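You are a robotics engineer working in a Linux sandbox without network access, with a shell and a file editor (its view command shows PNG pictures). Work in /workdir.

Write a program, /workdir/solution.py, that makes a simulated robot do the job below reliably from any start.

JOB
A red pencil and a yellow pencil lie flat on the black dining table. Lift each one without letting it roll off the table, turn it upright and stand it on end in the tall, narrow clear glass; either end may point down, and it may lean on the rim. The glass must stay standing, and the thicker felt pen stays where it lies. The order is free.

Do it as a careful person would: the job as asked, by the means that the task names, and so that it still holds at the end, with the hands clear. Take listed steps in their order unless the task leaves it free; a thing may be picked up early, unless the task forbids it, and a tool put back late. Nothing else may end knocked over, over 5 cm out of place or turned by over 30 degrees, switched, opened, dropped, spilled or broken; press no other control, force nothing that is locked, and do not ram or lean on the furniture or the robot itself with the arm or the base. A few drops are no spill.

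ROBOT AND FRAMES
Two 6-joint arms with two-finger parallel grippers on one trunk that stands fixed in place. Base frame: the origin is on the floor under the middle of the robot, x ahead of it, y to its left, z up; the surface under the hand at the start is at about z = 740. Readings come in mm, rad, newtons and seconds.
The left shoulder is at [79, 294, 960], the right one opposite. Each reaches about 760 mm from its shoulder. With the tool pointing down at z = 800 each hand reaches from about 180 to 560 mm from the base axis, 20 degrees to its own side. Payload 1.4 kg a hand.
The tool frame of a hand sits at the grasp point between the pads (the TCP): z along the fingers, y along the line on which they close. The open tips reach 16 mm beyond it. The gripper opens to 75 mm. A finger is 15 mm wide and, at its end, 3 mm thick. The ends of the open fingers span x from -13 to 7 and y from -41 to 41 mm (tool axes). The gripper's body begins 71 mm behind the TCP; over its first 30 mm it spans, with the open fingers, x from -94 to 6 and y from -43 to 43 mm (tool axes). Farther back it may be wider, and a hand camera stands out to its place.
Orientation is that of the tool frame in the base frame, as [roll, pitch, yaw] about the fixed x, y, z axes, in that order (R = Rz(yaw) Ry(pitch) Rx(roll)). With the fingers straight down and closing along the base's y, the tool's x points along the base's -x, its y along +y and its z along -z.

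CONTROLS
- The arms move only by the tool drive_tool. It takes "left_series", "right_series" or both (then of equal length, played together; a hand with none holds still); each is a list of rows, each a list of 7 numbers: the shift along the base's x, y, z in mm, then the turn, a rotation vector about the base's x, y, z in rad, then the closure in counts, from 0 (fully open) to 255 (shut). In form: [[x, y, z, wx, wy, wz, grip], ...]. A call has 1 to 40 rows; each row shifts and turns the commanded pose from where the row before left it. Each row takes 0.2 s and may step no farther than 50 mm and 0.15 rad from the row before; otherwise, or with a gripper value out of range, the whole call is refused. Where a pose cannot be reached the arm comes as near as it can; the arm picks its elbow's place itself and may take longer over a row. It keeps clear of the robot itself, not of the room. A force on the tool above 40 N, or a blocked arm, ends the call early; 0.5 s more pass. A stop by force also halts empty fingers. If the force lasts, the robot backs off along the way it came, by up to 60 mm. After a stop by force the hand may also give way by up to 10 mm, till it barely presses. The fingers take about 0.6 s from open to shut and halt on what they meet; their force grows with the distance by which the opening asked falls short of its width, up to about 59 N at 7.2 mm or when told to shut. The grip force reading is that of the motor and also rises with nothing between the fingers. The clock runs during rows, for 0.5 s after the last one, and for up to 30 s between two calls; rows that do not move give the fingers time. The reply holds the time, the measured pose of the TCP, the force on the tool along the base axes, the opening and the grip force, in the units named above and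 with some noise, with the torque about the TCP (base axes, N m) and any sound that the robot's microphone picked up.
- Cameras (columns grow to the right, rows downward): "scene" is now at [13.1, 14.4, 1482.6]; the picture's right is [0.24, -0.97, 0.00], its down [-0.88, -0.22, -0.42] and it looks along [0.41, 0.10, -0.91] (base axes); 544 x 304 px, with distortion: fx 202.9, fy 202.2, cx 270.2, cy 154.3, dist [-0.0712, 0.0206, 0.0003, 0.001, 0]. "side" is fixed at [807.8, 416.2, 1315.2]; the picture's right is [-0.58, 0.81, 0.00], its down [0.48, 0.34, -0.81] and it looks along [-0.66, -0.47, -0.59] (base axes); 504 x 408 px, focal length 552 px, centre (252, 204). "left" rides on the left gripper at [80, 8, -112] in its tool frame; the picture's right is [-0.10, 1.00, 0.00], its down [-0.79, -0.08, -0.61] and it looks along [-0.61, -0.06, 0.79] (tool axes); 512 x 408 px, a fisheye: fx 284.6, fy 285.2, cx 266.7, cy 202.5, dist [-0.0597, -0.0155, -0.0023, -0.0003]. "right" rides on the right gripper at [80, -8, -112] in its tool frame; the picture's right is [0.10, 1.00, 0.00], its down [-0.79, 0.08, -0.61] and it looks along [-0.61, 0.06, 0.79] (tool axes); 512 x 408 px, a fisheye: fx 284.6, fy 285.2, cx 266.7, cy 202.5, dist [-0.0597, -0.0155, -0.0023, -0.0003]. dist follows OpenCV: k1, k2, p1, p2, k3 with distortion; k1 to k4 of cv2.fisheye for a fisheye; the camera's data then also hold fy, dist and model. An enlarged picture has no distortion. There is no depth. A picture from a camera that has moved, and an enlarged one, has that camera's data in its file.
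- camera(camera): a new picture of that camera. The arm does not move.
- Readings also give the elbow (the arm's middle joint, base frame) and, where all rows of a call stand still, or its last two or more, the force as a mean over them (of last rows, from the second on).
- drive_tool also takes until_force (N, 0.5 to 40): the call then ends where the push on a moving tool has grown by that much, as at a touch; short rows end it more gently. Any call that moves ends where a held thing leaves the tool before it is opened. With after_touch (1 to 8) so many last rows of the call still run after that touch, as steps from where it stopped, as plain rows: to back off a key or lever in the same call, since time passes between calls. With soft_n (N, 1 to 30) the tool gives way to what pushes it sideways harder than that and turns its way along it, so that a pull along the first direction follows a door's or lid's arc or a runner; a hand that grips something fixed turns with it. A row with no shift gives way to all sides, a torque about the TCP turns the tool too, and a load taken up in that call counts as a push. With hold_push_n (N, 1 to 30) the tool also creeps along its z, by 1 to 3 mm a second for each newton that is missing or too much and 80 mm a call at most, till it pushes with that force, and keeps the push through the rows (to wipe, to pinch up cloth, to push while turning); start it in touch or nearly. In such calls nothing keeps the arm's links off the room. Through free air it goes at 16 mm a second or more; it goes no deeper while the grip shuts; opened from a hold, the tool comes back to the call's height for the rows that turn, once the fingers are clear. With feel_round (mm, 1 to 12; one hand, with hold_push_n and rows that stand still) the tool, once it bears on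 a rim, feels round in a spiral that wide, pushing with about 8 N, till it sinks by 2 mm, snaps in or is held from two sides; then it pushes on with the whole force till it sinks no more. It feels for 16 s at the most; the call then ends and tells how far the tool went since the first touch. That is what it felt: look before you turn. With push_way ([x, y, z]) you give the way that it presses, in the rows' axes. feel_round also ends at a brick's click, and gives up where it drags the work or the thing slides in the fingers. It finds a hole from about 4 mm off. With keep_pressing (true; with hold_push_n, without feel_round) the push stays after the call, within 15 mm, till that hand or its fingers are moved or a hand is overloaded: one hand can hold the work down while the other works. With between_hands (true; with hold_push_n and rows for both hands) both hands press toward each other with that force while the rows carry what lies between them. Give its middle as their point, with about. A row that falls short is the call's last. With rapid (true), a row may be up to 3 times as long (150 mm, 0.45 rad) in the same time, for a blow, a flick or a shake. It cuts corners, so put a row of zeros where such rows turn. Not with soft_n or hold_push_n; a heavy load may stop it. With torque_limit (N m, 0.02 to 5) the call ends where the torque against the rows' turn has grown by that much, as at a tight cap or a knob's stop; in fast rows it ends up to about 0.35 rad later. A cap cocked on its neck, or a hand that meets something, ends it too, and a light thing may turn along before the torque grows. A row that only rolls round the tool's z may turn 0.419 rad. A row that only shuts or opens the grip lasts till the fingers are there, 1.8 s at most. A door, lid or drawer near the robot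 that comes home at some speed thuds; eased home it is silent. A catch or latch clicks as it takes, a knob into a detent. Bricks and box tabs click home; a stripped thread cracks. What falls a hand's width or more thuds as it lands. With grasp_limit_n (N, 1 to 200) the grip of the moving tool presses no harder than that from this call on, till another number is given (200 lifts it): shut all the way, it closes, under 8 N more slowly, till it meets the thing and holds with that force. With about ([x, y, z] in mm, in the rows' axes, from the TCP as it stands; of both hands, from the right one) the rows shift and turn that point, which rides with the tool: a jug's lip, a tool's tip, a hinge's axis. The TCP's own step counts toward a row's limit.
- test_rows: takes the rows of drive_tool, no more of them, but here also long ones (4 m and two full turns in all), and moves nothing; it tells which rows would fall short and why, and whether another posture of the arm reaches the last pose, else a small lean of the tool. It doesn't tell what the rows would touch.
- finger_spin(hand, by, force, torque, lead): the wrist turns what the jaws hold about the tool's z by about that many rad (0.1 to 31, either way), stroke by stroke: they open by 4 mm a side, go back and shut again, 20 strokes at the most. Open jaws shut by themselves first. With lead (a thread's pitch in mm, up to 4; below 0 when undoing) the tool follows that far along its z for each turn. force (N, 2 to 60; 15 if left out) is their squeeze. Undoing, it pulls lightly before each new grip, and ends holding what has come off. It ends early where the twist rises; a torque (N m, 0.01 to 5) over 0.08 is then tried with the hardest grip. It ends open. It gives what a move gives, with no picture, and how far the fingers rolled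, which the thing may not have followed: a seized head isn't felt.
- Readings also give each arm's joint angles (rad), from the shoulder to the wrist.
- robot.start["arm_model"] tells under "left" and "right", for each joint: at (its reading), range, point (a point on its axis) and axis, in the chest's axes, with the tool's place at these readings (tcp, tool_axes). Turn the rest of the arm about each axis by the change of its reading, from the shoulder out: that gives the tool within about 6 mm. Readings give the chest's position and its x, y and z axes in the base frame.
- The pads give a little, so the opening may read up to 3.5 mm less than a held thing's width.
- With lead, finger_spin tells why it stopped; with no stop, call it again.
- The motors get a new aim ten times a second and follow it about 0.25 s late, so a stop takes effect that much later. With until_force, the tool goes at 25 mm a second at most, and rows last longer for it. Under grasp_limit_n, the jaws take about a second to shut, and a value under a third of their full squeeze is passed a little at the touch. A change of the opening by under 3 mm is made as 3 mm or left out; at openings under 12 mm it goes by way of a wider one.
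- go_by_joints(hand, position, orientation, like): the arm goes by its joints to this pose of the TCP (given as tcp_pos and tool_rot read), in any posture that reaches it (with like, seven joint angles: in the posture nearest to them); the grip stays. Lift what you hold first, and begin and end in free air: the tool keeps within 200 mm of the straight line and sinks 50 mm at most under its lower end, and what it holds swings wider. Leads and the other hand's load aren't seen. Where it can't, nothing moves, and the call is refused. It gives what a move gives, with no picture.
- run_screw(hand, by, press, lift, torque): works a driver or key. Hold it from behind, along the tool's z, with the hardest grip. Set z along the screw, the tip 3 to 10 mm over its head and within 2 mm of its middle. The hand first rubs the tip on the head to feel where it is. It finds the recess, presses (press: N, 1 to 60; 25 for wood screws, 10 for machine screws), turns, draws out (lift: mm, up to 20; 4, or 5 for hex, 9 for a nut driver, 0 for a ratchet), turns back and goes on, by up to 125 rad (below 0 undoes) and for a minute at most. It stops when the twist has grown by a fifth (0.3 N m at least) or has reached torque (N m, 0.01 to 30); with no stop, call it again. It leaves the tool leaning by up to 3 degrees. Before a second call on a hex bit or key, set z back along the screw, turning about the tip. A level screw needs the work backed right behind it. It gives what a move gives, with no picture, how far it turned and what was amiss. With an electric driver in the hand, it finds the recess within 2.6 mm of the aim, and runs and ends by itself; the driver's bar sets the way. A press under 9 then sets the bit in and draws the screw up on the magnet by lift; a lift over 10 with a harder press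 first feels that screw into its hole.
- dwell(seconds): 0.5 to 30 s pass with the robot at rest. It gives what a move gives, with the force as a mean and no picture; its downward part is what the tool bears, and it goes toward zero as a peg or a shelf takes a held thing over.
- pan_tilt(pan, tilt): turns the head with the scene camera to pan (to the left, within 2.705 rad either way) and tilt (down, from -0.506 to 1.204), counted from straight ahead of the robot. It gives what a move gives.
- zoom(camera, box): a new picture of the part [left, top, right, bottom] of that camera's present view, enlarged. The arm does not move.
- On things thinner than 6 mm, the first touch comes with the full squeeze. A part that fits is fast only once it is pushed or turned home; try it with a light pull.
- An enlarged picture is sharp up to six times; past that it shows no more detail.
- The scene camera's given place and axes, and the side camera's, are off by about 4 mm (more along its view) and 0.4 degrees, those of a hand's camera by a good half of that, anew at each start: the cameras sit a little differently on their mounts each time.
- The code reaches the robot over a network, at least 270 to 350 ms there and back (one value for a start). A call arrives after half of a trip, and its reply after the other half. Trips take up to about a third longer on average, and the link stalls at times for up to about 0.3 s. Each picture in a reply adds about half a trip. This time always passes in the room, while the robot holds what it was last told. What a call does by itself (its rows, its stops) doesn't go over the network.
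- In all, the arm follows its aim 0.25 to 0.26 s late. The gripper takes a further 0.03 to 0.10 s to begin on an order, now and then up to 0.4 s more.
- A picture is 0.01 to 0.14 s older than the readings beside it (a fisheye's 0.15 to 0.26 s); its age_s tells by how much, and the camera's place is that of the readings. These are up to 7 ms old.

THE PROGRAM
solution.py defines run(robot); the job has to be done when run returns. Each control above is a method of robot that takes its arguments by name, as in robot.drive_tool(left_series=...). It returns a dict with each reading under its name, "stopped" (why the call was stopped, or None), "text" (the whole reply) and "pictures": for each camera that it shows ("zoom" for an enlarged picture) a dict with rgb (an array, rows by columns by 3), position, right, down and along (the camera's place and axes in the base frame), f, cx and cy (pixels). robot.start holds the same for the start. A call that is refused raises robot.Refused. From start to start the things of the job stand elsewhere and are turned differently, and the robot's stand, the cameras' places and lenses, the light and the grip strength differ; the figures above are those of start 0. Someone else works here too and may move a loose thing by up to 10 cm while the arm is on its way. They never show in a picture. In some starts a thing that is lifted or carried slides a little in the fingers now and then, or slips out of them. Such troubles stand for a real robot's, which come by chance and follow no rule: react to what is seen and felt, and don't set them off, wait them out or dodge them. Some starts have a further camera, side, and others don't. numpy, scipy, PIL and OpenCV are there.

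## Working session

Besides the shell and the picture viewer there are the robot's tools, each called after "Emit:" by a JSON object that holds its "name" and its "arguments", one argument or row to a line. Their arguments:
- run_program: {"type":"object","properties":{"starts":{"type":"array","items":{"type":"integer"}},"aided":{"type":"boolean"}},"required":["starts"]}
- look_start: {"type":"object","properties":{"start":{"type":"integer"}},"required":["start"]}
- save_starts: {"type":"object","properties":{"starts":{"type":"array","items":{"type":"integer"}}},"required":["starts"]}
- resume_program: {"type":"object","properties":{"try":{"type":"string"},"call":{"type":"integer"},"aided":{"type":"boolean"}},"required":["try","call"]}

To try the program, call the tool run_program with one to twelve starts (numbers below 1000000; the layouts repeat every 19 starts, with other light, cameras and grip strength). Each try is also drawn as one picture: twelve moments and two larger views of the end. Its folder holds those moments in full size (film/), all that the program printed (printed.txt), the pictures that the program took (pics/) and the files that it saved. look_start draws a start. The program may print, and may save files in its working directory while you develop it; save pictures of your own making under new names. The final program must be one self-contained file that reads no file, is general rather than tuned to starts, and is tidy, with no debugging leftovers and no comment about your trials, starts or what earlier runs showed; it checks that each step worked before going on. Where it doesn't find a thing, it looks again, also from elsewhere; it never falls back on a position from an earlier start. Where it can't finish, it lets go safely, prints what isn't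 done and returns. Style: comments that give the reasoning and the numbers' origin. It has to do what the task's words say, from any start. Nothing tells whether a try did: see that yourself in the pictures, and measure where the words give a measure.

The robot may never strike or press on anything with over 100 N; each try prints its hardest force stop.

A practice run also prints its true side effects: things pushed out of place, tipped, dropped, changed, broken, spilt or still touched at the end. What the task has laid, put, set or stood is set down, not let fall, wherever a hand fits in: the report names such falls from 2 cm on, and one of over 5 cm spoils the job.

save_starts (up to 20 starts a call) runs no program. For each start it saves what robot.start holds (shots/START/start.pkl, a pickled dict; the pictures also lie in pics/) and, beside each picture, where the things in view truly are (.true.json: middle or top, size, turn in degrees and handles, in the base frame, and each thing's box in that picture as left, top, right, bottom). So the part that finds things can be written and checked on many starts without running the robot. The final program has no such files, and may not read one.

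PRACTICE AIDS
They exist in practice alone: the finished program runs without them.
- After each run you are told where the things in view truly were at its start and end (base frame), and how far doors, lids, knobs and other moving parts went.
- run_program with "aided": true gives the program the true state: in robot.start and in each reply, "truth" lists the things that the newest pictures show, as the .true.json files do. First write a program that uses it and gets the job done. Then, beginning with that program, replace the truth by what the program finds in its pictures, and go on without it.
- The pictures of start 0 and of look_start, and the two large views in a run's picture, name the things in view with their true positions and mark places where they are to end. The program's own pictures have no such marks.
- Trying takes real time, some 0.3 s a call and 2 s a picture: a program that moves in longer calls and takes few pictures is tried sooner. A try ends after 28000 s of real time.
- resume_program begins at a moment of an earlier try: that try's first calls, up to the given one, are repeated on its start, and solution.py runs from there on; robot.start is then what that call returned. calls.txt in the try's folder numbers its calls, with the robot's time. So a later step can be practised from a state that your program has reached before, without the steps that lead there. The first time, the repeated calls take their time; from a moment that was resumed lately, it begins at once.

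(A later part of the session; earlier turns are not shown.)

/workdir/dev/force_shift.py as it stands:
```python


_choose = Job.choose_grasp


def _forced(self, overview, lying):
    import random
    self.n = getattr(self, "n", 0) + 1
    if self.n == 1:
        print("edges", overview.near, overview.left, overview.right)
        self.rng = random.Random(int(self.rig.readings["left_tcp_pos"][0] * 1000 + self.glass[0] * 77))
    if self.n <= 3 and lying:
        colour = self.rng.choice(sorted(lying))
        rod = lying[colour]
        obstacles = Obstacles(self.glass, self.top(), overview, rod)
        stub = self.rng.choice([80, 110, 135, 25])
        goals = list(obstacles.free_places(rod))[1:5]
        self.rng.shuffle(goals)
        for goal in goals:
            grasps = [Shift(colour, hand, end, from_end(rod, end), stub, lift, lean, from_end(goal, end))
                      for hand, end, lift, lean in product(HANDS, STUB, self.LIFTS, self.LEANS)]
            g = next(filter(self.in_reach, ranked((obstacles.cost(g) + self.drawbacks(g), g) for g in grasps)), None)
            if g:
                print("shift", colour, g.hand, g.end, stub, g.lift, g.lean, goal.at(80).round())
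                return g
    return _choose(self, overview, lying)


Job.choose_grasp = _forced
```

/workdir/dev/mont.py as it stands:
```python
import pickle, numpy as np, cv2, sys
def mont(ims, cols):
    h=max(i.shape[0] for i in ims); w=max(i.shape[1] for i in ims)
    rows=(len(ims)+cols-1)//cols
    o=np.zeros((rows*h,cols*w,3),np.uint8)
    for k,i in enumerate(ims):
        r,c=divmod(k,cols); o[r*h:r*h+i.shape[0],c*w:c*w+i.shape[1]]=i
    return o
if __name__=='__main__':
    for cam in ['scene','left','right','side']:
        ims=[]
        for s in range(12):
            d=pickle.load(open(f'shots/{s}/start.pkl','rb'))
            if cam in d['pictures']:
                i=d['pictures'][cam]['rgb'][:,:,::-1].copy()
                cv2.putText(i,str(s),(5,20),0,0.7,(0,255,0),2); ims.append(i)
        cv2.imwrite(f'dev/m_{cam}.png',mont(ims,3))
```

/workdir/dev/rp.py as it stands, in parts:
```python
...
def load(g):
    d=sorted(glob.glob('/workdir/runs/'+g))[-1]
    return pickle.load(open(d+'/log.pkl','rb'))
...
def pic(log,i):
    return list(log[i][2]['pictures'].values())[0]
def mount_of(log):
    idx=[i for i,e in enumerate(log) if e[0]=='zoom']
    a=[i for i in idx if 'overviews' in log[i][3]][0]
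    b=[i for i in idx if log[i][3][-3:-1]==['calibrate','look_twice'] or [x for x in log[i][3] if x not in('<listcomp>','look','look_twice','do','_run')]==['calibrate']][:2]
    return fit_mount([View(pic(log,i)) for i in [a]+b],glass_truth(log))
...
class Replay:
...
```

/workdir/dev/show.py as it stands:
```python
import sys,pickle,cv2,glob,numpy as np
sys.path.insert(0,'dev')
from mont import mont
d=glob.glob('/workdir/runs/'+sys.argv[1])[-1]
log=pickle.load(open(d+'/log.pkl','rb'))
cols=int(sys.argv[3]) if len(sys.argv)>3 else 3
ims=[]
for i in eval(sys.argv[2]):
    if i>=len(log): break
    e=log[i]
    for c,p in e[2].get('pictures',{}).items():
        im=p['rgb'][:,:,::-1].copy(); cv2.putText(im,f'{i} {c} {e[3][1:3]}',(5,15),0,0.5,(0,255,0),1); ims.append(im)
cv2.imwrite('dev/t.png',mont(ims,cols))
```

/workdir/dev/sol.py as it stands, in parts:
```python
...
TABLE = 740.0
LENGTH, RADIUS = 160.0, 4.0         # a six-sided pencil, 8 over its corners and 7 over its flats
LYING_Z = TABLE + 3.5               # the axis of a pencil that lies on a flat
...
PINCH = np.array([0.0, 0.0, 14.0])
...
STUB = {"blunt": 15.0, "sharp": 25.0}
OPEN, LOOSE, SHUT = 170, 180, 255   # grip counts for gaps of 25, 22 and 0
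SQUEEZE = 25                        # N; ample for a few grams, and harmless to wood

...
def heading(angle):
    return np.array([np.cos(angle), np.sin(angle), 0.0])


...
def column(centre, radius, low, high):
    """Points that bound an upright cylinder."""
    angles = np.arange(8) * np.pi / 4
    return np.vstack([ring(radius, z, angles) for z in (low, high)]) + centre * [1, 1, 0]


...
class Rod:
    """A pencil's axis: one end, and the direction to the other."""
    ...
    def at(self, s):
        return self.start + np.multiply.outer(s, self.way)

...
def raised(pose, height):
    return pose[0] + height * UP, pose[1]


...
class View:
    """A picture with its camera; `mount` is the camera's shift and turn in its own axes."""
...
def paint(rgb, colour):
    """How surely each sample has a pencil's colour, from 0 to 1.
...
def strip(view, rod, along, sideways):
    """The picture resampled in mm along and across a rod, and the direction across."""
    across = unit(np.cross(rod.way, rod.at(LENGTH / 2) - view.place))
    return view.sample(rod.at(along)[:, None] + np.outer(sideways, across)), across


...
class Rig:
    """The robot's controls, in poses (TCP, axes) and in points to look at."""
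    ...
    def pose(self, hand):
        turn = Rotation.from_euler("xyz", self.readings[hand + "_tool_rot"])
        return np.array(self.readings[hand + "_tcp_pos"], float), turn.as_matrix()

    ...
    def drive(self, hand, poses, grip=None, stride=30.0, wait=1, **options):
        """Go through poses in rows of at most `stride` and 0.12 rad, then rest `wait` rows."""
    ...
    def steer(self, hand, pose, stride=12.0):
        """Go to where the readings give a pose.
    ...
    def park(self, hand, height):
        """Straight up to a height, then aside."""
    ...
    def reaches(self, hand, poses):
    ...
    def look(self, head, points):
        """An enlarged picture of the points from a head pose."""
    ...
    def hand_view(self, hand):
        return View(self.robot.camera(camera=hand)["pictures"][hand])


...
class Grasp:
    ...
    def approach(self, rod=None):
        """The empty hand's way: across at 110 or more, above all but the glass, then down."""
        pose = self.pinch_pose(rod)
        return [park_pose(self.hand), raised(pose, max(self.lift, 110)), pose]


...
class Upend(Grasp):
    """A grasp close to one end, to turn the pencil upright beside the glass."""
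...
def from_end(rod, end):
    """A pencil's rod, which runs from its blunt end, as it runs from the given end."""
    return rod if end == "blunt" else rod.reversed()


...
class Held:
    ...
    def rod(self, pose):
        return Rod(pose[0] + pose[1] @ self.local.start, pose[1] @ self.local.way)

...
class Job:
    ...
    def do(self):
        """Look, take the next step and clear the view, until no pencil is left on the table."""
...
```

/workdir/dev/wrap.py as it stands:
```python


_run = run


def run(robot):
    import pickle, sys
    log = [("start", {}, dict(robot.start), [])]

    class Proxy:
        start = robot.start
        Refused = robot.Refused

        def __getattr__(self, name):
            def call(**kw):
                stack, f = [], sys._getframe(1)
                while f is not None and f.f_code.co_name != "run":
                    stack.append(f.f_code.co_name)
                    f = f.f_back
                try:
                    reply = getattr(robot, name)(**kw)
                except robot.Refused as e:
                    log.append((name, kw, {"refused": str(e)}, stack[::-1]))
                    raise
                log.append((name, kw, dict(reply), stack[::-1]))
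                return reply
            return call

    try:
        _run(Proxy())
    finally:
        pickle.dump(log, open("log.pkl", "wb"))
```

```bash
cd /workdir; python dev/tr.py '012_start140' 20 300 60 | grep -v -e touch_table -e park -e 'test ' -e stand.insert -e look_at_glass| cut -c1-170
```

```text
21 zoom take_stock.overviews [420 165 744]y-90t0 [ 420 -175  744]y-90t0
22 zoom take_stock.on_table [420 165 744]y-90t0 [ 420 -175  744]y-90t0
23 zoom take_stock.on_table [420 165 744]y-90t0 [ 420 -175  744]y-90t0
25 driv pick r n17 g170 p[ 424.6 -199.7  832. ] lag[1.5 1.5 5. ] w25.2 F[-0.1 -0.7  2.1] 
26 came pick.sight_lying [420 165 744]y-90t0 [ 420 -175  744]y-90t0
27 driv pick.steer r n6 g170 p[ 423.4 -189.   784.5] lag[1.1 1.4 4.5] w25.2 F[-0.8 -0.9  1.3] 
28 came pick.sight_lying [420 165 744]y-90t0 [ 465 -265  744]y-92t0
29 driv let_go r n3 g170 p[ 423.3 -189.   784.5] lag[1.  1.4 4.5] w25.2 F[ 0.7 -1.9  1.3] 
38 zoom take_stock.overviews [420 165 744]y-90t0 [ 465 -265  744]y-92t0
39 zoom take_stock.on_table [420 165 744]y-90t0 [ 465 -265  744]y-92t0
40 zoom take_stock.on_table [420 165 744]y-90t0 [ 465 -265  744]y-92t0
42 driv pick r n16 g170 p[ 472.3 -204.5  833.9] lag[2.3 1.  6.9] w25.2 F[ 0.2 -0.1  1.3] 
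43 came pick.sight_lying [420 165 744]y-90t0 [ 465 -265  744]y-92t0
44 driv pick.steer r n6 g170 p[ 471.4 -194.3  783. ] lag[ 2.1 -0.2  4.9] w25.2 F[-3.  -1.5  1.1] 
45 came pick.sight_lying [420 165 744]y-90t0 [ 465 -265  744]y-92t0
53 came pick.sight_lying [420 165 744]y-90t0 [ 465 -265  744]y-92t0
54 driv pick r n4 g170 p[ 463.8 -194.1  805.9] lag[-1.9 -1.4 -6.3] w25.2 F[ 0.5 -0.1 -1.1] 
55 driv pick.steer r n3 g170 p[ 471.9 -191.2  798.6] lag[3.  2.3 7.3] w25.2 F[-0.5 -0.1  2.1] 
56 came pick.sight_lying [420 165 744]y-90t0 [ 465 -265  744]y-92t0
64 came pick.sight_lying [420 165 744]y-90t0 [ 465 -265  744]y-92t0
65 driv pick r n4 g170 p[ 465.1 -195.   803.3] lag[-1.2  0.5 -6.4] w25.2 F[ 3.1  2.1 -2.1] 
66 driv pick.steer r n3 g170 p[ 469.6 -195.3  793.1] lag[0.7 1.8 1.7] w25.2 F[1.5 2.  1.4] 
67 came pick.sight_lying [420 165 744]y-90t0 [ 465 -265  744]y-92t0
77 came pick.sight_lying [420 165 744]y-90t0 [ 465 -265  744]y-92t0
78 driv pick r n4 g170 p[ 465.4 -197.5  803.5] lag[-3.3 -0.8 -5.9] w25.2 F[-0.3 -1.4 -1.4] 
79 driv pick.steer r n3 g170 p[ 470.8 -195.   796.3] lag[-0.5  1.1  5.4] w25.2 F[-3.9 -1.7  1.3] 
80 came pick.sight_lying [420 165 744]y-90t0 [ 465 -265  744]y-92t0
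88 came pick.sight_lying [420 165 744]y-90t0 [ 465 -265  744]y-92t0
89 driv pick r n4 g170 p[ 467.2 -195.9  805. ] lag[-2.9 -0.1 -6.6] w25.2 F[ 0.9  0.7 -0.6] 
90 driv let_go r n3 g170 p[ 467.3 -195.9  805.1] lag[-2.8 -0.1 -6.5] w25.2 F[-0.1  0.2 -1.6] 
99 zoom take_stock.overviews [420 165 744]y-90t0 [ 465 -265  744]y-92t0
100 zoom take_stock.on_table [420 165 744]y-90t0 [ 465 -265  744]y-92t0
101 zoom take_stock.on_table [420 165 744]y-90t0 [ 465 -265  744]y-92t0
103 driv pick r n16 g170 p[ 470.  -260.5  832.7] lag[1.9 0.1 5.7] w25.2 F[-1.  -0.3  1.4] 
104 came pick.sight_lying [420 165 744]y-90t0 [ 465 -265  744]y-92t0
105 driv pick.steer r n6 g170 p[ 470.3 -253.2  783.9] lag[ 1.8 -0.7  4.6] w25.2 F[1.2 0.4 1.7] 
106 came pick.sight_lying [420 165 744]y-90t0 [ 465 -265  744]y-92t0
115 came pick.sight_lying [420 165 744]y-90t0 [ 465 -265  744]y-92t0
116 driv pick r n5 g255 p[ 468.9 -250.1  759.4] lag[ 3.8 -0.3  9.9] w6.7 F[-0.7 -0.2  3.5] 
117 driv pick r n5 g255 p[ 462.8 -252.3  791.3] lag[-3.3 -1.3 -5.7] w6.7 F[ 0.8 -0.1 -2.6] 
118 driv pick r n6 g255 p[ 420.9 -170.3  792.6] lag[ 0.9 -1.6 -4.4] w6.7 F[ 4.4  1.9 -1.3] 
119 driv let_go.lay_down r n3 g255 p[ 422.8 -168.9  789.2] lag[ 2.8 -0.2  4.2] w6.7 F[1.1 0.  0.2] 
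129 driv let_go r n3 g170 p[ 415.8 -168.8  758.8] lag[-1.4 -0.3 12. ] w24.5 F[-0.7 -1.6  4.9] 
138 zoom take_stock.overviews [420 165 744]y-90t0 [ 421 -188  744]y-91t0
139 zoom take_stock.on_table [420 165 744]y-90t0 [ 421 -188  744]y-91t0
140 zoom take_stock.on_table [420 165 744]y-90t0 [ 421 -188  744]y-91t0
142 driv pick l n17 g170 p[422.1 237.4 831.9] lag[1.1 1.2 4.9] w25.2 F[-0.2  1.2  1.4] 
143 came pick.sight_lying [420 165 744]y-90t0 [ 421 -188  744]y-91t0
144 driv pick.steer l n5 g170 p[424.1 235.6 784.3] lag[1.4 0.9 4.2] w25.2 F[-0.1  0.2  1. ] 
145 came pick.sight_lying [420 165 744]y-90t0 [ 421 -188  744]y-91t0
154 came pick.sight_lying [420 165 744]y-90t0 [ 421 -188  744]y-91t0
155 driv pick l n5 g255 p[426.5 235.8 757.6] lag[4.9 0.  7.7] w6.7 F[-2.6 -0.1  4. ] 
156 driv pick l n5 g255 p[421.  235.7 793.6] lag[-2.  -0.3 -3.4] w6.7 F[ 2.5  1.3 -2. ] 
157 driv pick l n31 g255 p[448.1 152.1 897.1] lag[ 51.4  19.  -50.6] w0.0 F[-0.3 -1.  -0.2] stopped in row 16 (left hand): the held thing left the tool; the comma
158 driv let_go l n3 g170 p[448.2 152.4 897.2] lag[0.1 0.3 0.1] w25.0 F[-0.5  0.6 -0.6] 
167 zoom take_stock.overviews [444 164 744]y-159t0 [ 421 -188  744]y-91t0
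168 zoom take_stock.on_table [444 164 744]y-159t0 [ 421 -188  744]y-91t0
169 zoom take_stock [444 164 744]y-159t0 [ 421 -188  744]y-91t0
171 zoom take_stock.overviews [444 164 744]y-159t0 [ 421 -188  744]y-91t0
172 zoom take_stock [444 164 744]y-159t0 [ 421 -188  744]y-91t0
174 zoom take_stock.overviews [444 164 744]y-159t0 [ 421 -188  744]y-91t0
175 zoom take_stock [444 164 744]y-159t0 [ 421 -188  744]y-91t0
177 zoom take_stock.overviews [444 164 744]y-159t0 [ 421 -188  744]y-91t0
178 zoom take_stock [444 164 744]y-159t0 [ 421 -188  744]y-91t0
180 driv pick r n17 g170 p[ 426.1 -246.4  829.8] lag[ 3.2 -1.4  2.8] w24.5 F[ 0.1 -0.4  0.7] 
181 came pick.sight_lying [444 164 744]y-159t0 [ 421 -188  744]y-91t0
182 driv pick.steer r n5 g170 p[ 423.6 -249.5  784.5] lag[ 3.5 -0.7  2.3] w24.5 F[0.1 0.2 1.6] 
183 came pick.sight_lying [444 164 744]y-159t0 [ 421 -188  744]y-91t0
192 came pick.sight_lying [444 164 744]y-159t0 [ 421 -188  744]y-91t0
193 driv pick r n5 g255 p[ 421.8 -250.8  756.2] lag[ 5.3 -1.1  4.4] w6.5 F[-1.6  0.4  2.9] 
194 driv pick r n5 g255 p[ 416.3 -251.1  790.1] lag[-1.8 -0.5 -6.9] w6.3 F[ 0.7  0.  -1.8] 
195 driv pick r n31 g255 p[383.9 -69.5 942. ] lag[2.7 0.7 1.4] w6.3 F[-0.5 -0.1  2.5] 
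197 zoom stand.hover.sight_held [444 164 744]y-159t0 [398 -66 861]y77t89
199 zoom stand.hover.sight_held [444 164 744]y-159t0 [398 -66 860]y76t89
200 driv stand.hover.rise r n8 g255 p[ 382.8  -70.9 1082.3] lag[ 1.6 -0.7 -8.7] w6.3 F[ 2.7  0.1 -1.3] 
201 driv stand.hover r n8 g255 p[ 469.3   28.9 1092. ] lag[-0.1 -3.3  0.4] w6.3 F[-3.5 -4.1 -2.1] 
202 driv stand.hover.steer r n4 g255 p[ 470.8   32.5 1068.5] lag[ 1.4 -3.   3.3] w6.3 F[ 0.4 -1.7  1. ] 
203 zoom stand.hover.sight_held [444 164 744]y-159t0 [484  28 984]y46t84
205 zoom stand.hover.sight_held [444 164 744]y-159t0 [484  28 984]y46t84
206 driv stand.hover.rise r n2 g255 p[ 471.5   32.9 1086.7] lag[ 2.1 -2.6 -5.4] w6.3 F[-2.2 -2.7 -2.9] 
207 driv stand.hover r n2 g255 p[ 469.2   32.  1084.8] lag[ 2.9  0.5 -7.5] w6.3 F[6.4 5.3 2.5] 
208 driv stand.hover.steer r n3 g255 p[ 466.    31.1 1065.2] lag[ 2.6  0.2 -8.5] w6.3 F[3.1 2.7 1.2] 
209 zoom stand.hover.sight_held [444 164 744]y-159t0 [476  31 980]y24t84
211 zoom stand.hover.sight_held [444 164 744]y-159t0 [477  34 980]y13t87
212 driv stand.hover.rise r n1 g255 p[ 466.    30.7 1065.3] lag[ 2.6 -0.2 -9.6] w5.8 F[ 0.9  1.3 -1. ] 
213 driv stand.hover r n2 g255 p[ 471.7   29.5 1067.2] lag[ 3.2  0.1 -8. ] w5.8 F[3.3 2.4 0.5] 
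214 driv stand.hover.steer r n3 g255 p[ 468.1   28.3 1050.2] lag[ 2.7 -1.  -6.9] w5.8 F[5.4 3.6 1.7] 
215 zoom stand.hover.sight_held [444 164 744]y-159t0 [489  30 965]y79t88
217 zoom stand.hover.sight_held [444 164 744]y-159t0 [488  30 965]y78t88
218 driv stand.hover.rise r n2 g255 p[ 468.3   28.1 1080. ] lag[  2.9  -1.2 -12.2] w5.8 F[ 1.3 -0.6 -2.6] 
219 driv stand.hover r n2 g255 p[ 465.9   27.3 1096.2] lag[-0.  -2.1  2.7] w5.8 F[-3.7 -3.8 -2.7] 
220 driv stand.hover.steer r n4 g255 p[ 466.6   29.9 1068. ] lag[ 0.7 -1.7  3.1] w5.8 F[0.6 0.  1.3] 
221 zoom stand.hover.sight_held [444 164 744]y-159t0 [479  31 983]y29t85
223 zoom stand.hover.sight_held [444 164 744]y-159t0 [479  31 983]y27t85
241 driv stand r n4 g180 p[464.9  29.9 914.2] lag[ 2.8 -0.8  2.9] w21.8 F[-1.6 -2.   0.2] 
242 driv stand r n9 g180 p[425.4   0.7 941.3] lag[ 4.9  1.2 -2.7] w21.8 F[ 3.9  2.5 -0.6] 
250 zoom take_stock.overviews [444 164 744]y-159t0 [482  29 829]y25t85
251 zoom take_stock [444 164 744]y-159t0 [482  29 829]y25t85
253 zoom take_stock.overviews [444 164 744]y-159t0 [482  29 829]y25t85
254 zoom take_stock [444 164 744]y-159t0 [482  29 829]y25t85
256 zoom take_stock.overviews [444 164 744]y-159t0 [482  29 829]y25t85
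257 zoom take_stock [444 164 744]y-159t0 [482  29 829]y25t85
259 zoom take_stock.overviews [444 164 744]y-159t0 [482  29 829]y25t85
260 zoom take_stock [444 164 744]y-159t0 [482  29 829]y25t85
```

```bash
cd /workdir; python dev/show.py '012_start140' "[167,171,174,177,45,53,64,88]" 4
```

```text
(no output)
```

View /workdir/dev/t.png

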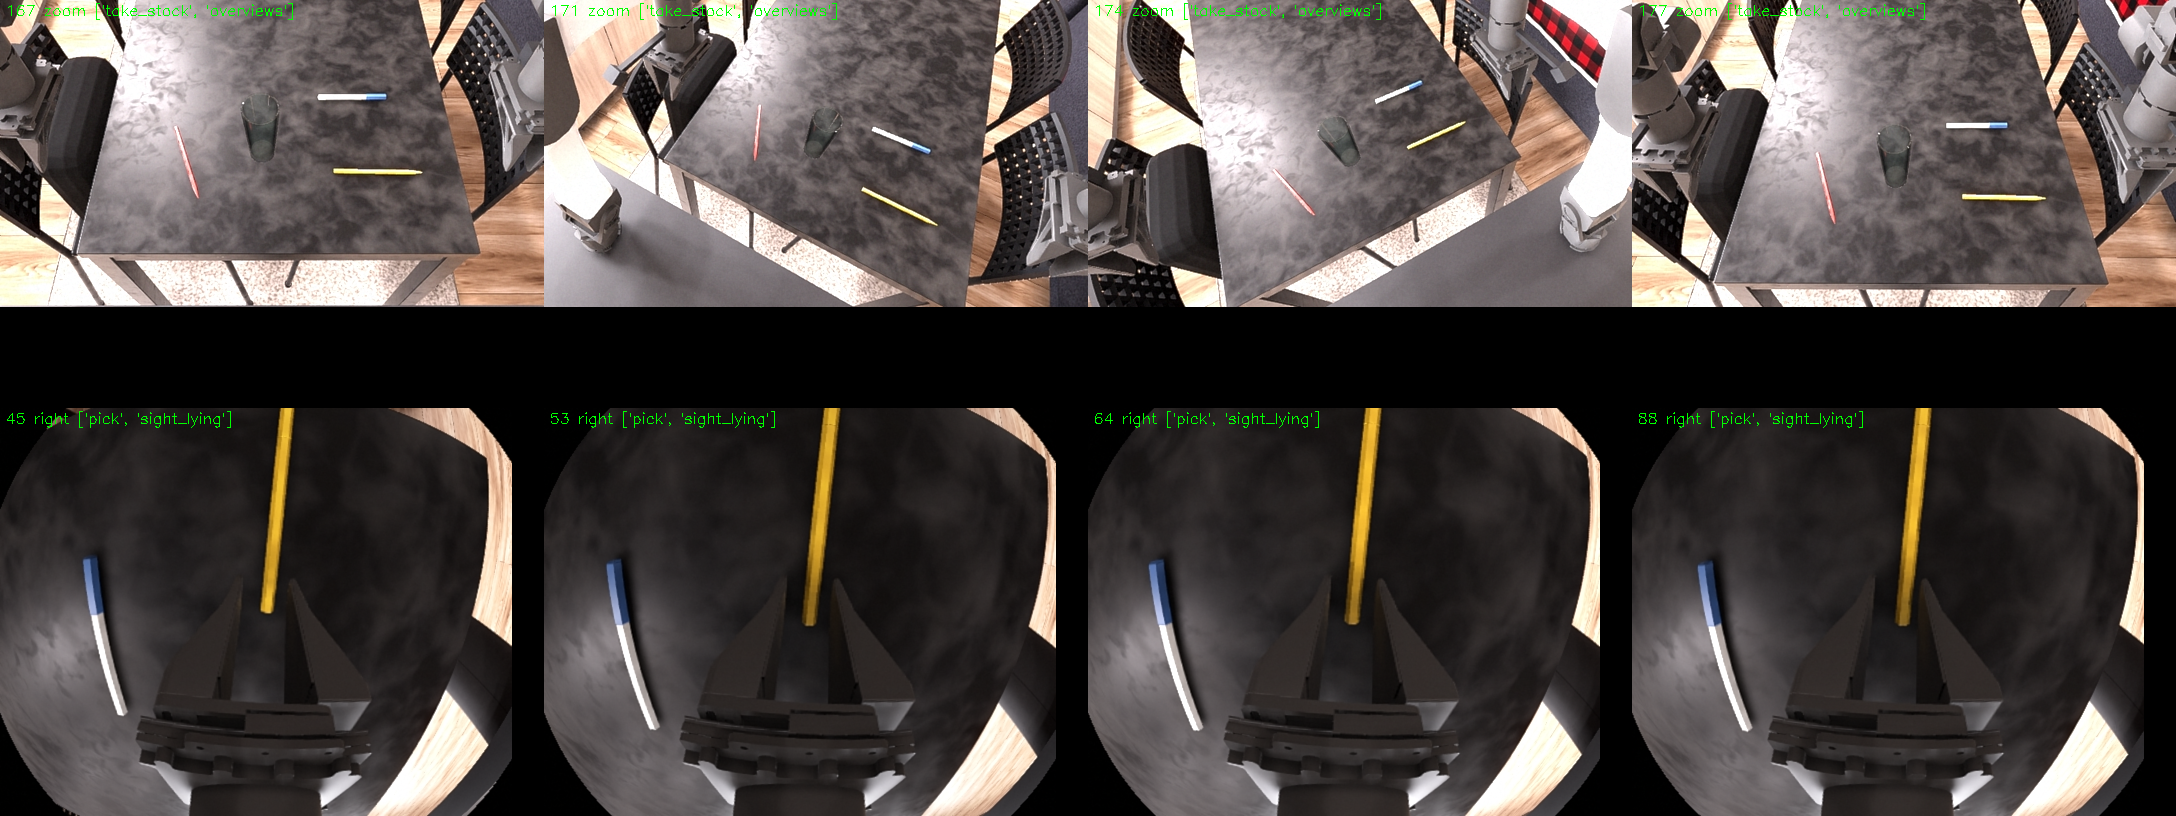

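```bash
cd /workdir/dev; cat > t24.py <<'EOF'
from rp import *
log=load('012_start140'); m=mount_of(log)
c=np.array([444,164,743.5]); w=heading(np.radians(-159)); rod=Rod(c-80*w,w)
ims=[]
for i in (167,171,174,177):
    v=View(pic(log,i),m)
    s=np.arange(-20,180,1.0); t=np.arange(-30,30,1.0)
    rgb,_=strip(v,rod,s,t)
    k=np.argmax((rgb[...,0]-rgb[...,1]).sum(0))
    print(i,[tuple(rgb[j,k].astype(int).tolist()) for j in range(25,180,25)],'bg',[tuple(rgb[j,k+12].astype(int).tolist()) for j in (25,100,170)])
    ims.append(np.hstack([rgb,np.dstack([paint(rgb,'red')*255]*3)]))
cv2.imwrite('t.png',cv2.resize(np.hstack(ims)[...,::-1],None,fx=3,fy=3))
# picks
R=Replay(log)
EOF
python t24.py
cat > t25.py <<'EOF'
from rp import *
import force_mod
EOF
cat > t25.py <<'EOF'
from rp import *
import sol
log=load(sys.argv[1]); R=Replay(log); 
if len(sys.argv)>2: exec(open('force_shift.py').read(),sol.__dict__)
job=Job(R)
sl=Job.sight_lying
def spy(s,g,z=LYING_Z):
    sl(s,g,z); tcp,ax=s.rig.pose(g.hand); off=tcp+ax@PINCH-g.rod.at(g.stub)
    print(R.i,g.colour,g.end,'at',g.rod.at(g.stub),'along %.1f across %.1f up %.1f'%(off@g.rod.way,np.cross(off,g.rod.way)[2],off[2]))
Job.sight_lying=spy
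try: job.do()
except End as e: print('end',e)
EOF
python t25.py 012_start140 f | head -24; python t25.py 011_start141 | head -20
```

```text
167 [(181, 134, 135), (197, 152, 151), (188, 132, 133), (162, 97, 96), (163, 93, 92), (179, 96, 93), (125, 94, 94)] bg [(199, 187, 191), (163, 149, 152), (124, 115, 115)]
171 [(224, 200, 201), (185, 165, 164), (207, 149, 146), (186, 129, 129), (184, 115, 113), (149, 85, 83), (127, 91, 90)] bg [(180, 170, 173), (147, 137, 137), (116, 107, 107)]
174 [(217, 174, 175), (201, 165, 168), (173, 134, 134), (180, 122, 122), (156, 98, 98), (147, 80, 77), (140, 105, 104)] bg [(216, 203, 207), (173, 162, 163), (135, 124, 127)]
177 [(202, 165, 166), (215, 165, 166), (182, 131, 130), (191, 124, 122), (183, 105, 102), (191, 106, 103), (134, 89, 88)] bg [(190, 178, 182), (154, 142, 144), (122, 113, 114)]
edges 270.0 330.0 -336.0
shift yellow right blunt 110 40 0.0 [ 480. -171.  744.]
26 yellow blunt at [ 423.89 -192.55  743.5 ] along 10.6 across -0.6 up 74.9
yellow pencil: it is no longer where it was
shift yellow right blunt 25 40 0.0 [ 360. -171.  744.]
43 yellow blunt at [ 471.44 -196.81  743.5 ] along 11.2 across -1.1 up 76.8
45 yellow blunt at [ 467.78 -196.51  743.5 ] along 1.4 across -3.5 up 26.0
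53 yellow blunt at [ 466.91 -198.51  743.5 ] along -3.0 across -1.3 up 2.7
56 yellow blunt at [ 469.2  -196.76  743.5 ] along -2.1 across -2.9 up 41.6
64 yellow blunt at [ 467.62 -200.21  743.5 ] along -3.2 across 0.0 up 2.0
67 yellow blunt at [ 469.32 -198.53  743.5 ] along 0.3 across -0.3 up 36.1
77 yellow blunt at [ 467.94 -200.54  743.5 ] along -2.8 across -2.8 up 2.1
80 yellow blunt at [ 469.5  -198.34  743.5 ] along 0.2 across -1.3 up 39.3
88 yellow blunt at [ 467.59 -200.29  743.5 ] along -2.9 across -3.9 up 2.6
yellow pencil: the fingers do not come down beside it
shift yellow right blunt 80 40 0.0 [ 420. -171.  744.]
104 yellow blunt at [ 470.35 -256.05  743.5 ] along 7.9 across 0.1 up 75.6
106 yellow blunt at [ 466.82 -254.1   743.5 ] along 2.7 across -3.4 up 26.9
115 yellow blunt at [ 466.01 -253.3   743.5 ] along 1.3 across -2.0 up 2.8
143 red blunt at [423.93 232.25 743.5 ] along -1.7 across 1.6 up 74.8
145 red blunt at [423.21 233.11 743.5 ] along 1.2 across -1.0 up 27.3
154 red blunt at [423.16 233.28 743.5 ] along 0.9 across -1.4 up 0.6
red pencil: stopped in row 16 (left hand): the held thing left the tool
181 yellow sharp at [ 423.24 -246.59  743.5 ] along 3.8 across 3.0 up 72.8
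26 red blunt at [367.06 225.61 743.5 ] along -9.1 across -2.2 up 72.2
red pencil: it is no longer where it was
43 yellow sharp at [ 368.55 -230.75  743.5 ] along 2.8 across 3.2 up 72.4
45 yellow sharp at [ 371.94 -230.75  743.5 ] along -0.3 across -5.1 up 28.4
54 yellow sharp at [ 375.15 -229.25  743.5 ] along -1.4 across -5.6 up -3.0
57 yellow sharp at [ 371.97 -229.31  743.5 ] along 0.2 across 7.9 up 37.0
67 yellow sharp at [ 374.89 -228.26  743.5 ] along -0.9 across -1.6 up -3.2
110 red sharp at [312.35 151.54 743.5 ] along -4.0 across 3.6 up 74.0
112 red sharp at [313.71 150.33 743.5 ] along -0.2 across -3.3 up 26.2
120 red sharp at [315.13 153.14 743.5 ] along -3.9 across -0.9 up 2.0
123 red sharp at [314.31 151.85 743.5 ] along -3.9 across 3.3 up 35.1
131 red sharp at [315.14 152.14 743.5 ] along -0.9 across -0.2 up 1.7
end 147 zoom[ WARN:0@0.473] global loadsave.cpp:1063 imwrite_ Unsupported depth image for selected encoder is fallbacked to CV_8U.
```

View /workdir/dev/t.png

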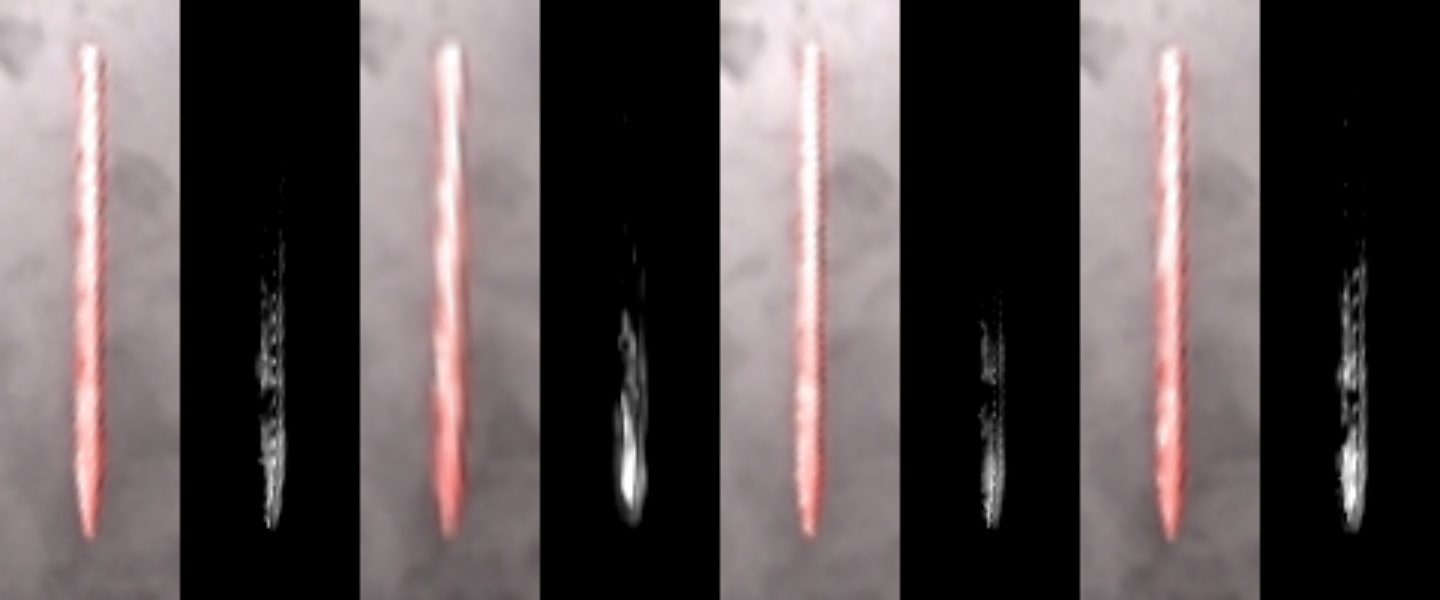

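```bash
cd /workdir; cat > dev/glare1.py <<'EOF'


def _do(self):
    rig = self.rig
    c = np.array([444, 164, 743.5]); w = heading(np.radians(-159)); rod = Rod(c - 80 * w, w)
    ends = rod.at(np.array([-10, LENGTH + 10]))
    for head in self.OVERVIEWS:
        rig.look(head, np.vstack([column(end, 25, TABLE, TABLE) for end in ends]))
    for end in STUB:
        g = Upend("red", "left", end, from_end(rod, end), STUB[end], 40, 0.0, 1.0)
        _, above, pose = g.approach()
        if rig.reaches("left", [above, pose]):
            rig.drive("left", [above, raised(pose, 70)], grip=OPEN)
            rig.hand_view("left")
            rig.steer("left", raised(pose, 28))
            rig.hand_view("left")
            rig.drive("left", [above])
            rig.park("left", 900)


Job.do = _do
Rig_init = Rig.__init__


def _init(self, robot):
    if "scene" not in robot.start["pictures"]:
        robot.start.update(robot.camera(camera="scene"))
    Rig_init(self, robot)


Rig.__init__ = _init
EOF
cat dev/sol.py dev/glare1.py dev/wrap.py > solution.py; sed -n 160,170p runs/012_start140/calls.txt | cut -c1-150
```

```text
160 211.5 s drive_tool
161 212.5 s go_by_joints
162 214.6 s pan_tilt
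163 214.9 s zoom
164 217.8 s pan_tilt
165 218.1 s zoom
166 220.3 s pan_tilt
167 220.6 s zoom
168 221.1 s zoom
169 221.6 s zoom
170 223.4 s pan_tilt
```

Emit:
{"name": "resume_program", "arguments": {
  "try": "012_start140",
  "call": 166,
  "aided": true
}}

```text
start 140: the program ran to its end; ended at 230 s after 11 calls; force stops 0; side effects: none; picture: runs/013_start140/film.png
truly, at the start (base frame, mm): coloured pencil middle [420.0, 165.0, 744.0], turned -90.0 degrees; tall glass top [465.0, 24.0, 749.0], turned -179.0 degrees; coloured pencil middle [420.0, -175.0, 744.0], turned -90.0 degrees; tall glass middle [465.0, 24.0, 810.0], turned -179.0 degrees; felt pen middle [590.0, -155.0, 746.0], turned -90.0 degrees
truly, at the end (base frame, mm): coloured pencil middle [444.0, 164.0, 744.0], turned -159.0 degrees; tall glass top [465.0, 24.0, 749.0], turned -179.0 degrees; coloured pencil middle [421.0, -188.0, 744.0], turned -91.0 degrees; tall glass middle [465.0, 24.0, 810.0], turned -179.0 degrees; felt pen middle [590.0, -155.0, 746.0], turned -90.0 degrees
Not done: the yellow pencil is not seen standing in the glass.
Not done: the red pencil is not seen standing in the glass.
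```

```bash
cd /workdir; python dev/tr.py '013_start140' 0 30 400; python dev/show.py '013_start140' "range(1,20)" 4
```

```text
0 star  
1 came __init__._init [444 164 744]y-159t0 [ 421 -188  744]y-91t0
3 zoom _do [444 164 744]y-159t0 [ 421 -188  744]y-91t0
5 zoom _do [444 164 744]y-159t0 [ 421 -188  744]y-91t0
7 zoom _do [444 164 744]y-159t0 [ 421 -188  744]y-91t0
9 zoom _do [444 164 744]y-159t0 [ 421 -188  744]y-91t0
10 test _do.reaches left hand would fall short: row 1, 2 (row 1: joint 4 at its end (1 is at the shoulder); short by 68.0 mm and 0.105 rad; no clear posture reaches the last pose from here; it does with the tool turned by [-0.244, -0.087, 0.07] rad about the base axes)
11 test _do.reaches left hand would fall short: row 1, 2 (row 1: joint 6 at its end (1 is at the shoulder); short by 6.0 mm and 0.087 rad; no clear posture reaches the last pose from here; it does with the tool turned by [0.244, 0.087, 0.07] rad about the base axes)
```

View /workdir/dev/t.png

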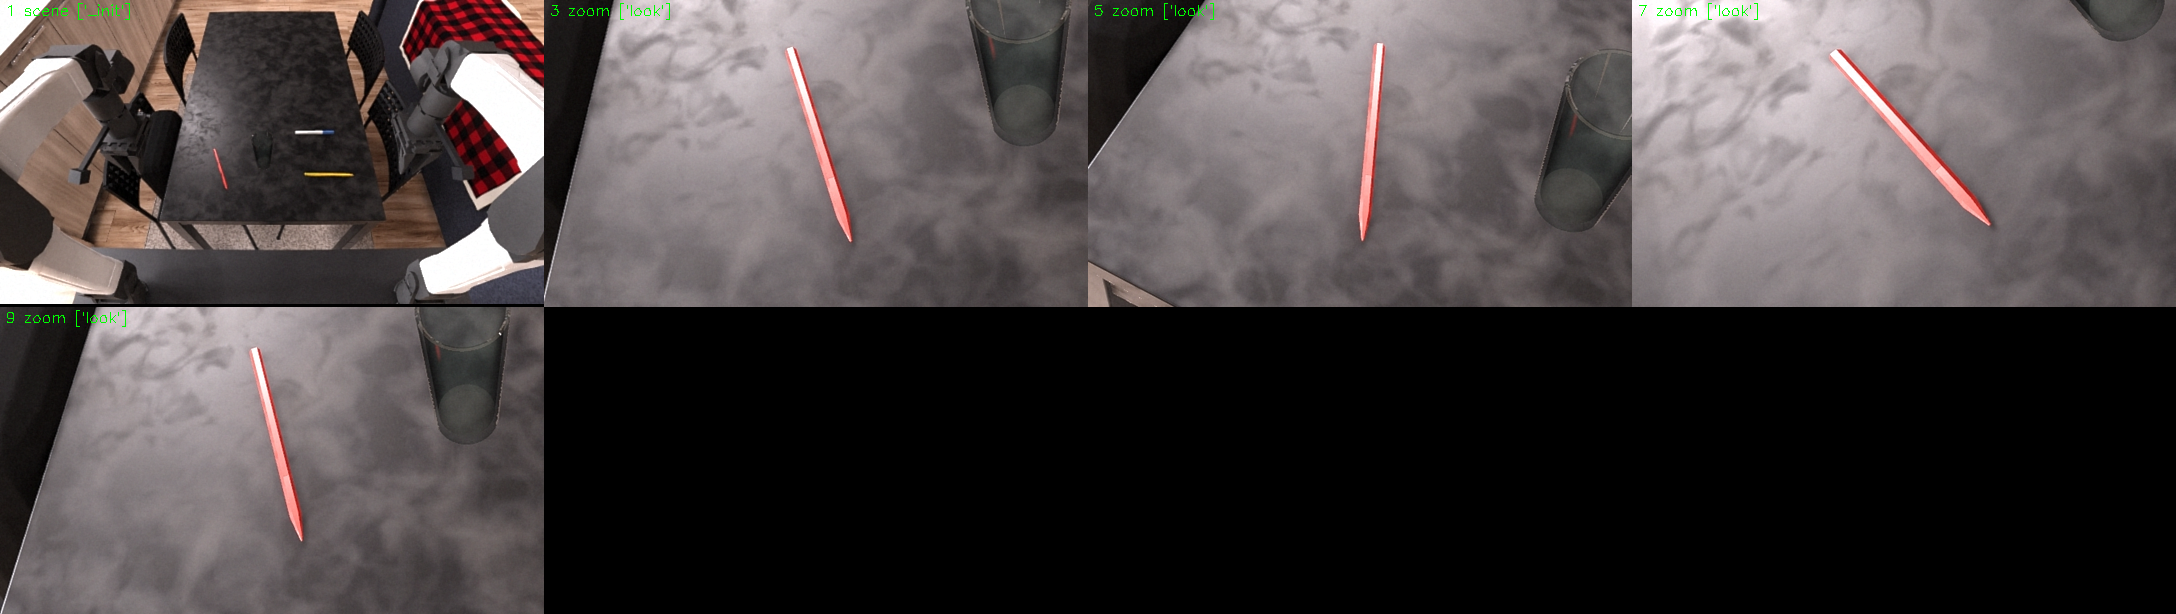

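```bash
cd /workdir/dev; cat kin.py mc.py; cat mc2.py
```

```text
import numpy as np, pickle
from scipy.spatial.transform import Rotation as Rot
class Arm:
    def __init__(s, start, hand):
        m=start['arm_model'][hand]
        C=np.array(start['chest axes']).T; c=np.array(start['chest position'])
        s.at=np.array(m['at']); s.rng=np.array(m['range'])
        s.pt=np.array(m['point'])@C.T+c; s.ax=np.array(m['axis'])@C.T
        s.p0=C@np.array(m['tcp'])+c; s.R0=C@np.array(m['tool_axes']).T
        s.live=[i for i in range(7) if s.rng[i,1]>s.rng[i,0]]
    def fk(s,q):
        R=np.eye(3);t=np.zeros(3);P=[];A=[]
        for i in s.live:
            a=s.ax[i]/np.linalg.norm(s.ax[i]);p=s.pt[i]
            P.append(R@p+t);A.append(R@a)
            K=np.array([[0,-a[2],a[1]],[a[2],0,-a[0]],[-a[1],a[0],0]]);d=q[i]-s.at[i]
            Ri=np.eye(3)+np.sin(d)*K+(1-np.cos(d))*K@K
            t=t+R@(p-Ri@p);R=R@Ri
        return R@s.p0+t,R@s.R0,np.array(P),np.array(A)
    def ik(s,p,R,q0,it=60):
        q=np.array(q0,float)
        for _ in range(it):
            pc,Rc,P,A=s.fk(q)
            e=np.r_[(p-pc)/200,Rot.from_matrix(R@Rc.T).as_rotvec()]
            if np.linalg.norm(e)<1e-4: break
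            J=np.vstack([np.cross(A,pc-P).T/200,A.T])
            dq=np.linalg.solve(J.T@J+1e-3*np.eye(6),J.T@e)
            dq*=min(1,0.4/np.abs(dq).max())
            q[s.live]+=dq
            q=np.clip(q,s.rng[:,0],s.rng[:,1])
        return q,np.linalg.norm(e)
    def margin(s,q):
        return np.minimum(q-s.rng[:,0],s.rng[:,1]-q)[s.live]
def tool_R(d,h,alpha,side=1):
    # d: pencil direction (grip->far end); h: unit perpendicular to d, toward which the tool points
    z=np.cos(alpha)*d+np.sin(alpha)*h
    x=side*(np.sin(alpha)*d-np.cos(alpha)*h)
    return np.c_[x,np.cross(z,x),z]
"""Monte Carlo of the planner with a kinematic stand-in for test_rows."""
import sys,pickle,time; sys.path.insert(0,'/workdir/dev')
import numpy as np
from kin import Arm
import sol
from sol import *
np.set_printoptions(precision=0,suppress=True,linewidth=200)
start=pickle.load(open('/workdir/runs/009_start126/log.pkl','rb'))[0][2]
ARM={h:Arm(start,h) for h in HANDS}; Q0=np.array([0.003,0.047,0.0,1.695,1.395,1.567,-0.002])
class FRig:
    n=0
    def reaches(s,hand,poses):
        s.n+=1; q=Q0.copy()
        for p,R in poses_along([park_pose(hand),*poses]):
            q,e=ARM[hand].ik(p,R,q,15)
            if e>0.01: return False
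        return True
class FOv:
    def __init__(s,x0,y0,rods):
        s.left,s.right,s.near=y0+161,y0-340-165,x0-150; s.rods=rods; s.pen=Rod(np.array([x0+170,y0-320+67,LYING_Z]),np.array([0,-1.,0]))
    def clutter(s):
        return np.vstack([r.at(np.arange(0,L,2.))+[dx,0,6] for r,L in [(r,160) for r in s.rods]+[(s.pen,135)] for dx in(-3,0,3)])
LAY=[(370,215,411,73),(470,115,513,-31),(420,165,488,17),(470,115,493,-31),(420,115,409,-28),(370,115,446,-27),(370,215,420,68),(420,165,465,24),(370,165,444,21),(420,115,478,-33),(470,165,512,19),(420,165,486,18),(420,215,567,72),(420,165,562,19),(420,165,432,21),(470,165,540,-5),(420,165,490,-5)]
def desc(g): return 'None' if g is None else f"{type(g).__name__[0]}:{g.colour[0]}/{g.hand[0]}/{g.end[0]}/st{g.stub:.0f}/l{g.lift}/{g.lean}"+(f"/sw{np.degrees(g.swing):.0f}" if isinstance(g,Upend) else f"->{g.goal.at(80)[:2]}")
def play(lay,move=None):
    x0,y0,gx,gy=lay; j=Job.__new__(Job); j.rig=FRig(); j.glass=np.array([gx,gy,0.]); j.standing={}; j.failed=[]
    lying={c:Rod(np.array([x0,y+80,LYING_Z]),np.array([0,-1.,0])) for c,y in(('yellow',y0-340),('red',y0))}
    out=[]; t=time.time()
    for k in range(7):
        if not lying: break
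        g=j.choose_grasp(FOv(x0,y0,list(lying.values())),lying)
        if g is not None and move and move[0]==g.colour:
            lying[g.colour]=move[1]; move=None; out.append('moved'); continue
        out.append(desc(g))
        if g is None: break
        if isinstance(g,Shift): lying[g.colour]=from_end(g.goal,g.end)
        else:
            st=j.stance(g.colour,g.hand,g.swing,g.stub); w=-st.axes@ALONG; f=j.glass+np.r_[st.foot[:2],FLOOR_Z]
            j.standing[g.colour]=Rod(f,unit(unit(w*[1,1,0])*(25-np.hypot(*st.foot[:2]))+130*UP)); del lying[g.colour]
    return ' '.join(out),j.rig.n,'%.0fs'%(time.time()-t)
if __name__=='__main__':
    sol.print=lambda *a:None
    if sys.argv[1]=='nom':
        for lay in LAY: print(lay,*play(lay),flush=True)
    else:
        rng=np.random.default_rng(int(sys.argv[1]))
        for _ in range(int(sys.argv[2])):
            while True:
                lay=LAY[rng.integers(len(LAY))]; c=COLOURS[rng.integers(2)]; x0,y0,gx,gy=lay
                d=heading(rng.uniform(0,6.283))*rng.uniform(55,100); w=heading(np.radians(-90+rng.uniform(-15,15)))
                r=Rod(np.array([x0,y0-340*(c=='yellow'),LYING_Z])+d-80*w,w); o=FOv(x0,y0,[]); ys=r.at(np.array([0,160.]))[:,1]
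                if r.distance(np.array([gx,gy,LYING_Z]))>30 and ys.max()<o.left+10 and ys.min()>o.right-10: break
            print(lay,c,d[:2],'%.0f'%(np.degrees(bearing(w))+90),*play(lay,(c,r)),flush=True)
from mc import *
sol.print=lambda *a:None
for lay,c,d,a in (((370, 215, 411, 73),'yellow',[-6,68],-12),((420, 165, 432, 21),'yellow',[-27,87],-12),((420, 115, 409, -28),'red',[37,-62],14),((370, 215, 420, 68),'yellow',[-33,94],-7),((370, 215, 411, 73),'yellow',[0,100],-12),((370, 215, 420, 68),'yellow',[5,100],0),((420, 165, 432, 21),'red',[45,-90],12),((420, 165, 432, 21),'red',[-25,-95],12),((470, 165, 512, 19),'red',[5,-99],0)):
    x0,y0,gx,gy=lay; w=heading(np.radians(-90+a)); r=Rod(np.array([x0+d[0],y0-340*(c=='yellow')+d[1],LYING_Z])-80*w,w)
    print(lay,c,d,a,'%.0f'%r.distance(np.array([gx,gy,LYING_Z])),*play(lay,(c,r)),flush=True)
```

```bash
cd /workdir; sed 's/^SQUEEZE = 25 /SQUEEZE = 55 /' dev/sol.py > /tmp/s.py; grep -n "^SQUEEZE" /tmp/s.py; cat /tmp/s.py dev/wrap.py > solution.py;  python dev/tr.py '012_start143' 0 400 60 | grep -B4 -A12 'left the tool' | grep -v -e park -e look_at| cut -c1-170
```

```text
42:SQUEEZE = 55                        # N; ample for a few grams, and harmless to wood
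154 driv pick.touch_table l n1 g170 p[476.3 236.3 758.1] lag[3.  1.1 6.7] w25.2 F[-1.9  0.5  3. ] 
155 came pick.sight_lying [470 165 744]y-90t0 [ 418 -118  744]y-91t0
156 driv pick l n5 g255 p[478.1 235.7 758.1] lag[4.8 0.5 6.7] w6.6 F[-0.8 -0.4  3.6] 
157 driv pick l n5 g255 p[471.4 236.8 791.3] lag[-3.3  0.6 -5.7] w6.6 F[ 6.8  0.4 -3.1] 
158 driv pick l n31 g255 p[500.  213.7 839.5] lag[  58.1   84.6 -109.7] w0.0 F[ 0.7 -0.8 -1. ] stopped in row 6 (left hand): the held thing left the tool; the comman
159 driv let_go l n3 g170 p[499.9 213.8 838.7] lag[-0.1  0.1 -0.8] w24.8 F[2.5 0.1 0.6] 
168 zoom take_stock.overviews [476 178 744]y-106t0 [ 418 -118  744]y-91t0
169 zoom take_stock.on_table [476 178 744]y-106t0 [ 418 -118  744]y-91t0
170 zoom take_stock.on_table [476 178 744]y-106t0 [ 418 -118  744]y-91t0
171 test _forced.choose_grasp.in_reach.reaches every row is in reach
172 driv pick r n17 g170 p[ 418.2 -176.2  829.8] lag[ 1.7 -2.2  2.8] w24.5 F[-0.6 -1.1  1.4] 
173 came pick.sight_lying [476 178 744]y-106t0 [ 418 -118  744]y-91t0
--
273 driv pick.touch_table l n2 g170 p[472.5 235.6 757.6] lag[ 0.8 -0.8 11.8] w24.5 F[-4.4  0.3  5.1] 
274 driv pick.touch_table l n1 g170 p[472.3 235.9 757.9] lag[ 0.6 -0.5  9.1] w24.5 F[-5.1  0.   4. ] 
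275 came pick.sight_lying [463 165 744]y-93t60 [528  25 829]y28t82
276 driv pick l n5 g255 p[476. 235. 758.] lag[ 4.3 -1.4  9.2] w6.6 F[-4.2 -0.7  3.7] 
277 driv pick l n6 g255 p[468.9 235.  793.7] lag[-2.5 -0.8 -3.3] w0.0 F[ 0.3  0.5 -2.3] stopped in row 6 (left hand): the held thing left the tool; the comman
278 driv let_go l n3 g170 p[468.9 235.  793.2] lag[ 0.   0.  -0.5] w24.8 F[-0.4  0.   0.4] 
287 zoom take_stock.overviews [467 165 744]y-95t0 [528  25 829]y28t82
288 zoom take_stock.on_table [467 165 744]y-95t0 [528  25 829]y28t82
289 test _forced.choose_grasp.in_reach.reaches every row is in reach
290 driv pick l n16 g170 p[472.2 238.1 833.3] lag[1.1 2.3 6.3] w24.8 F[-0.1 -0.5  0.9] 
291 came pick.sight_lying [467 165 744]y-95t0 [528  25 829]y28t82
292 driv pick.steer l n6 g170 p[479.8 237.8 784.2] lag[1.4 2.4 5.5] w24.8 F[1.2 0.6 1.9] 
```

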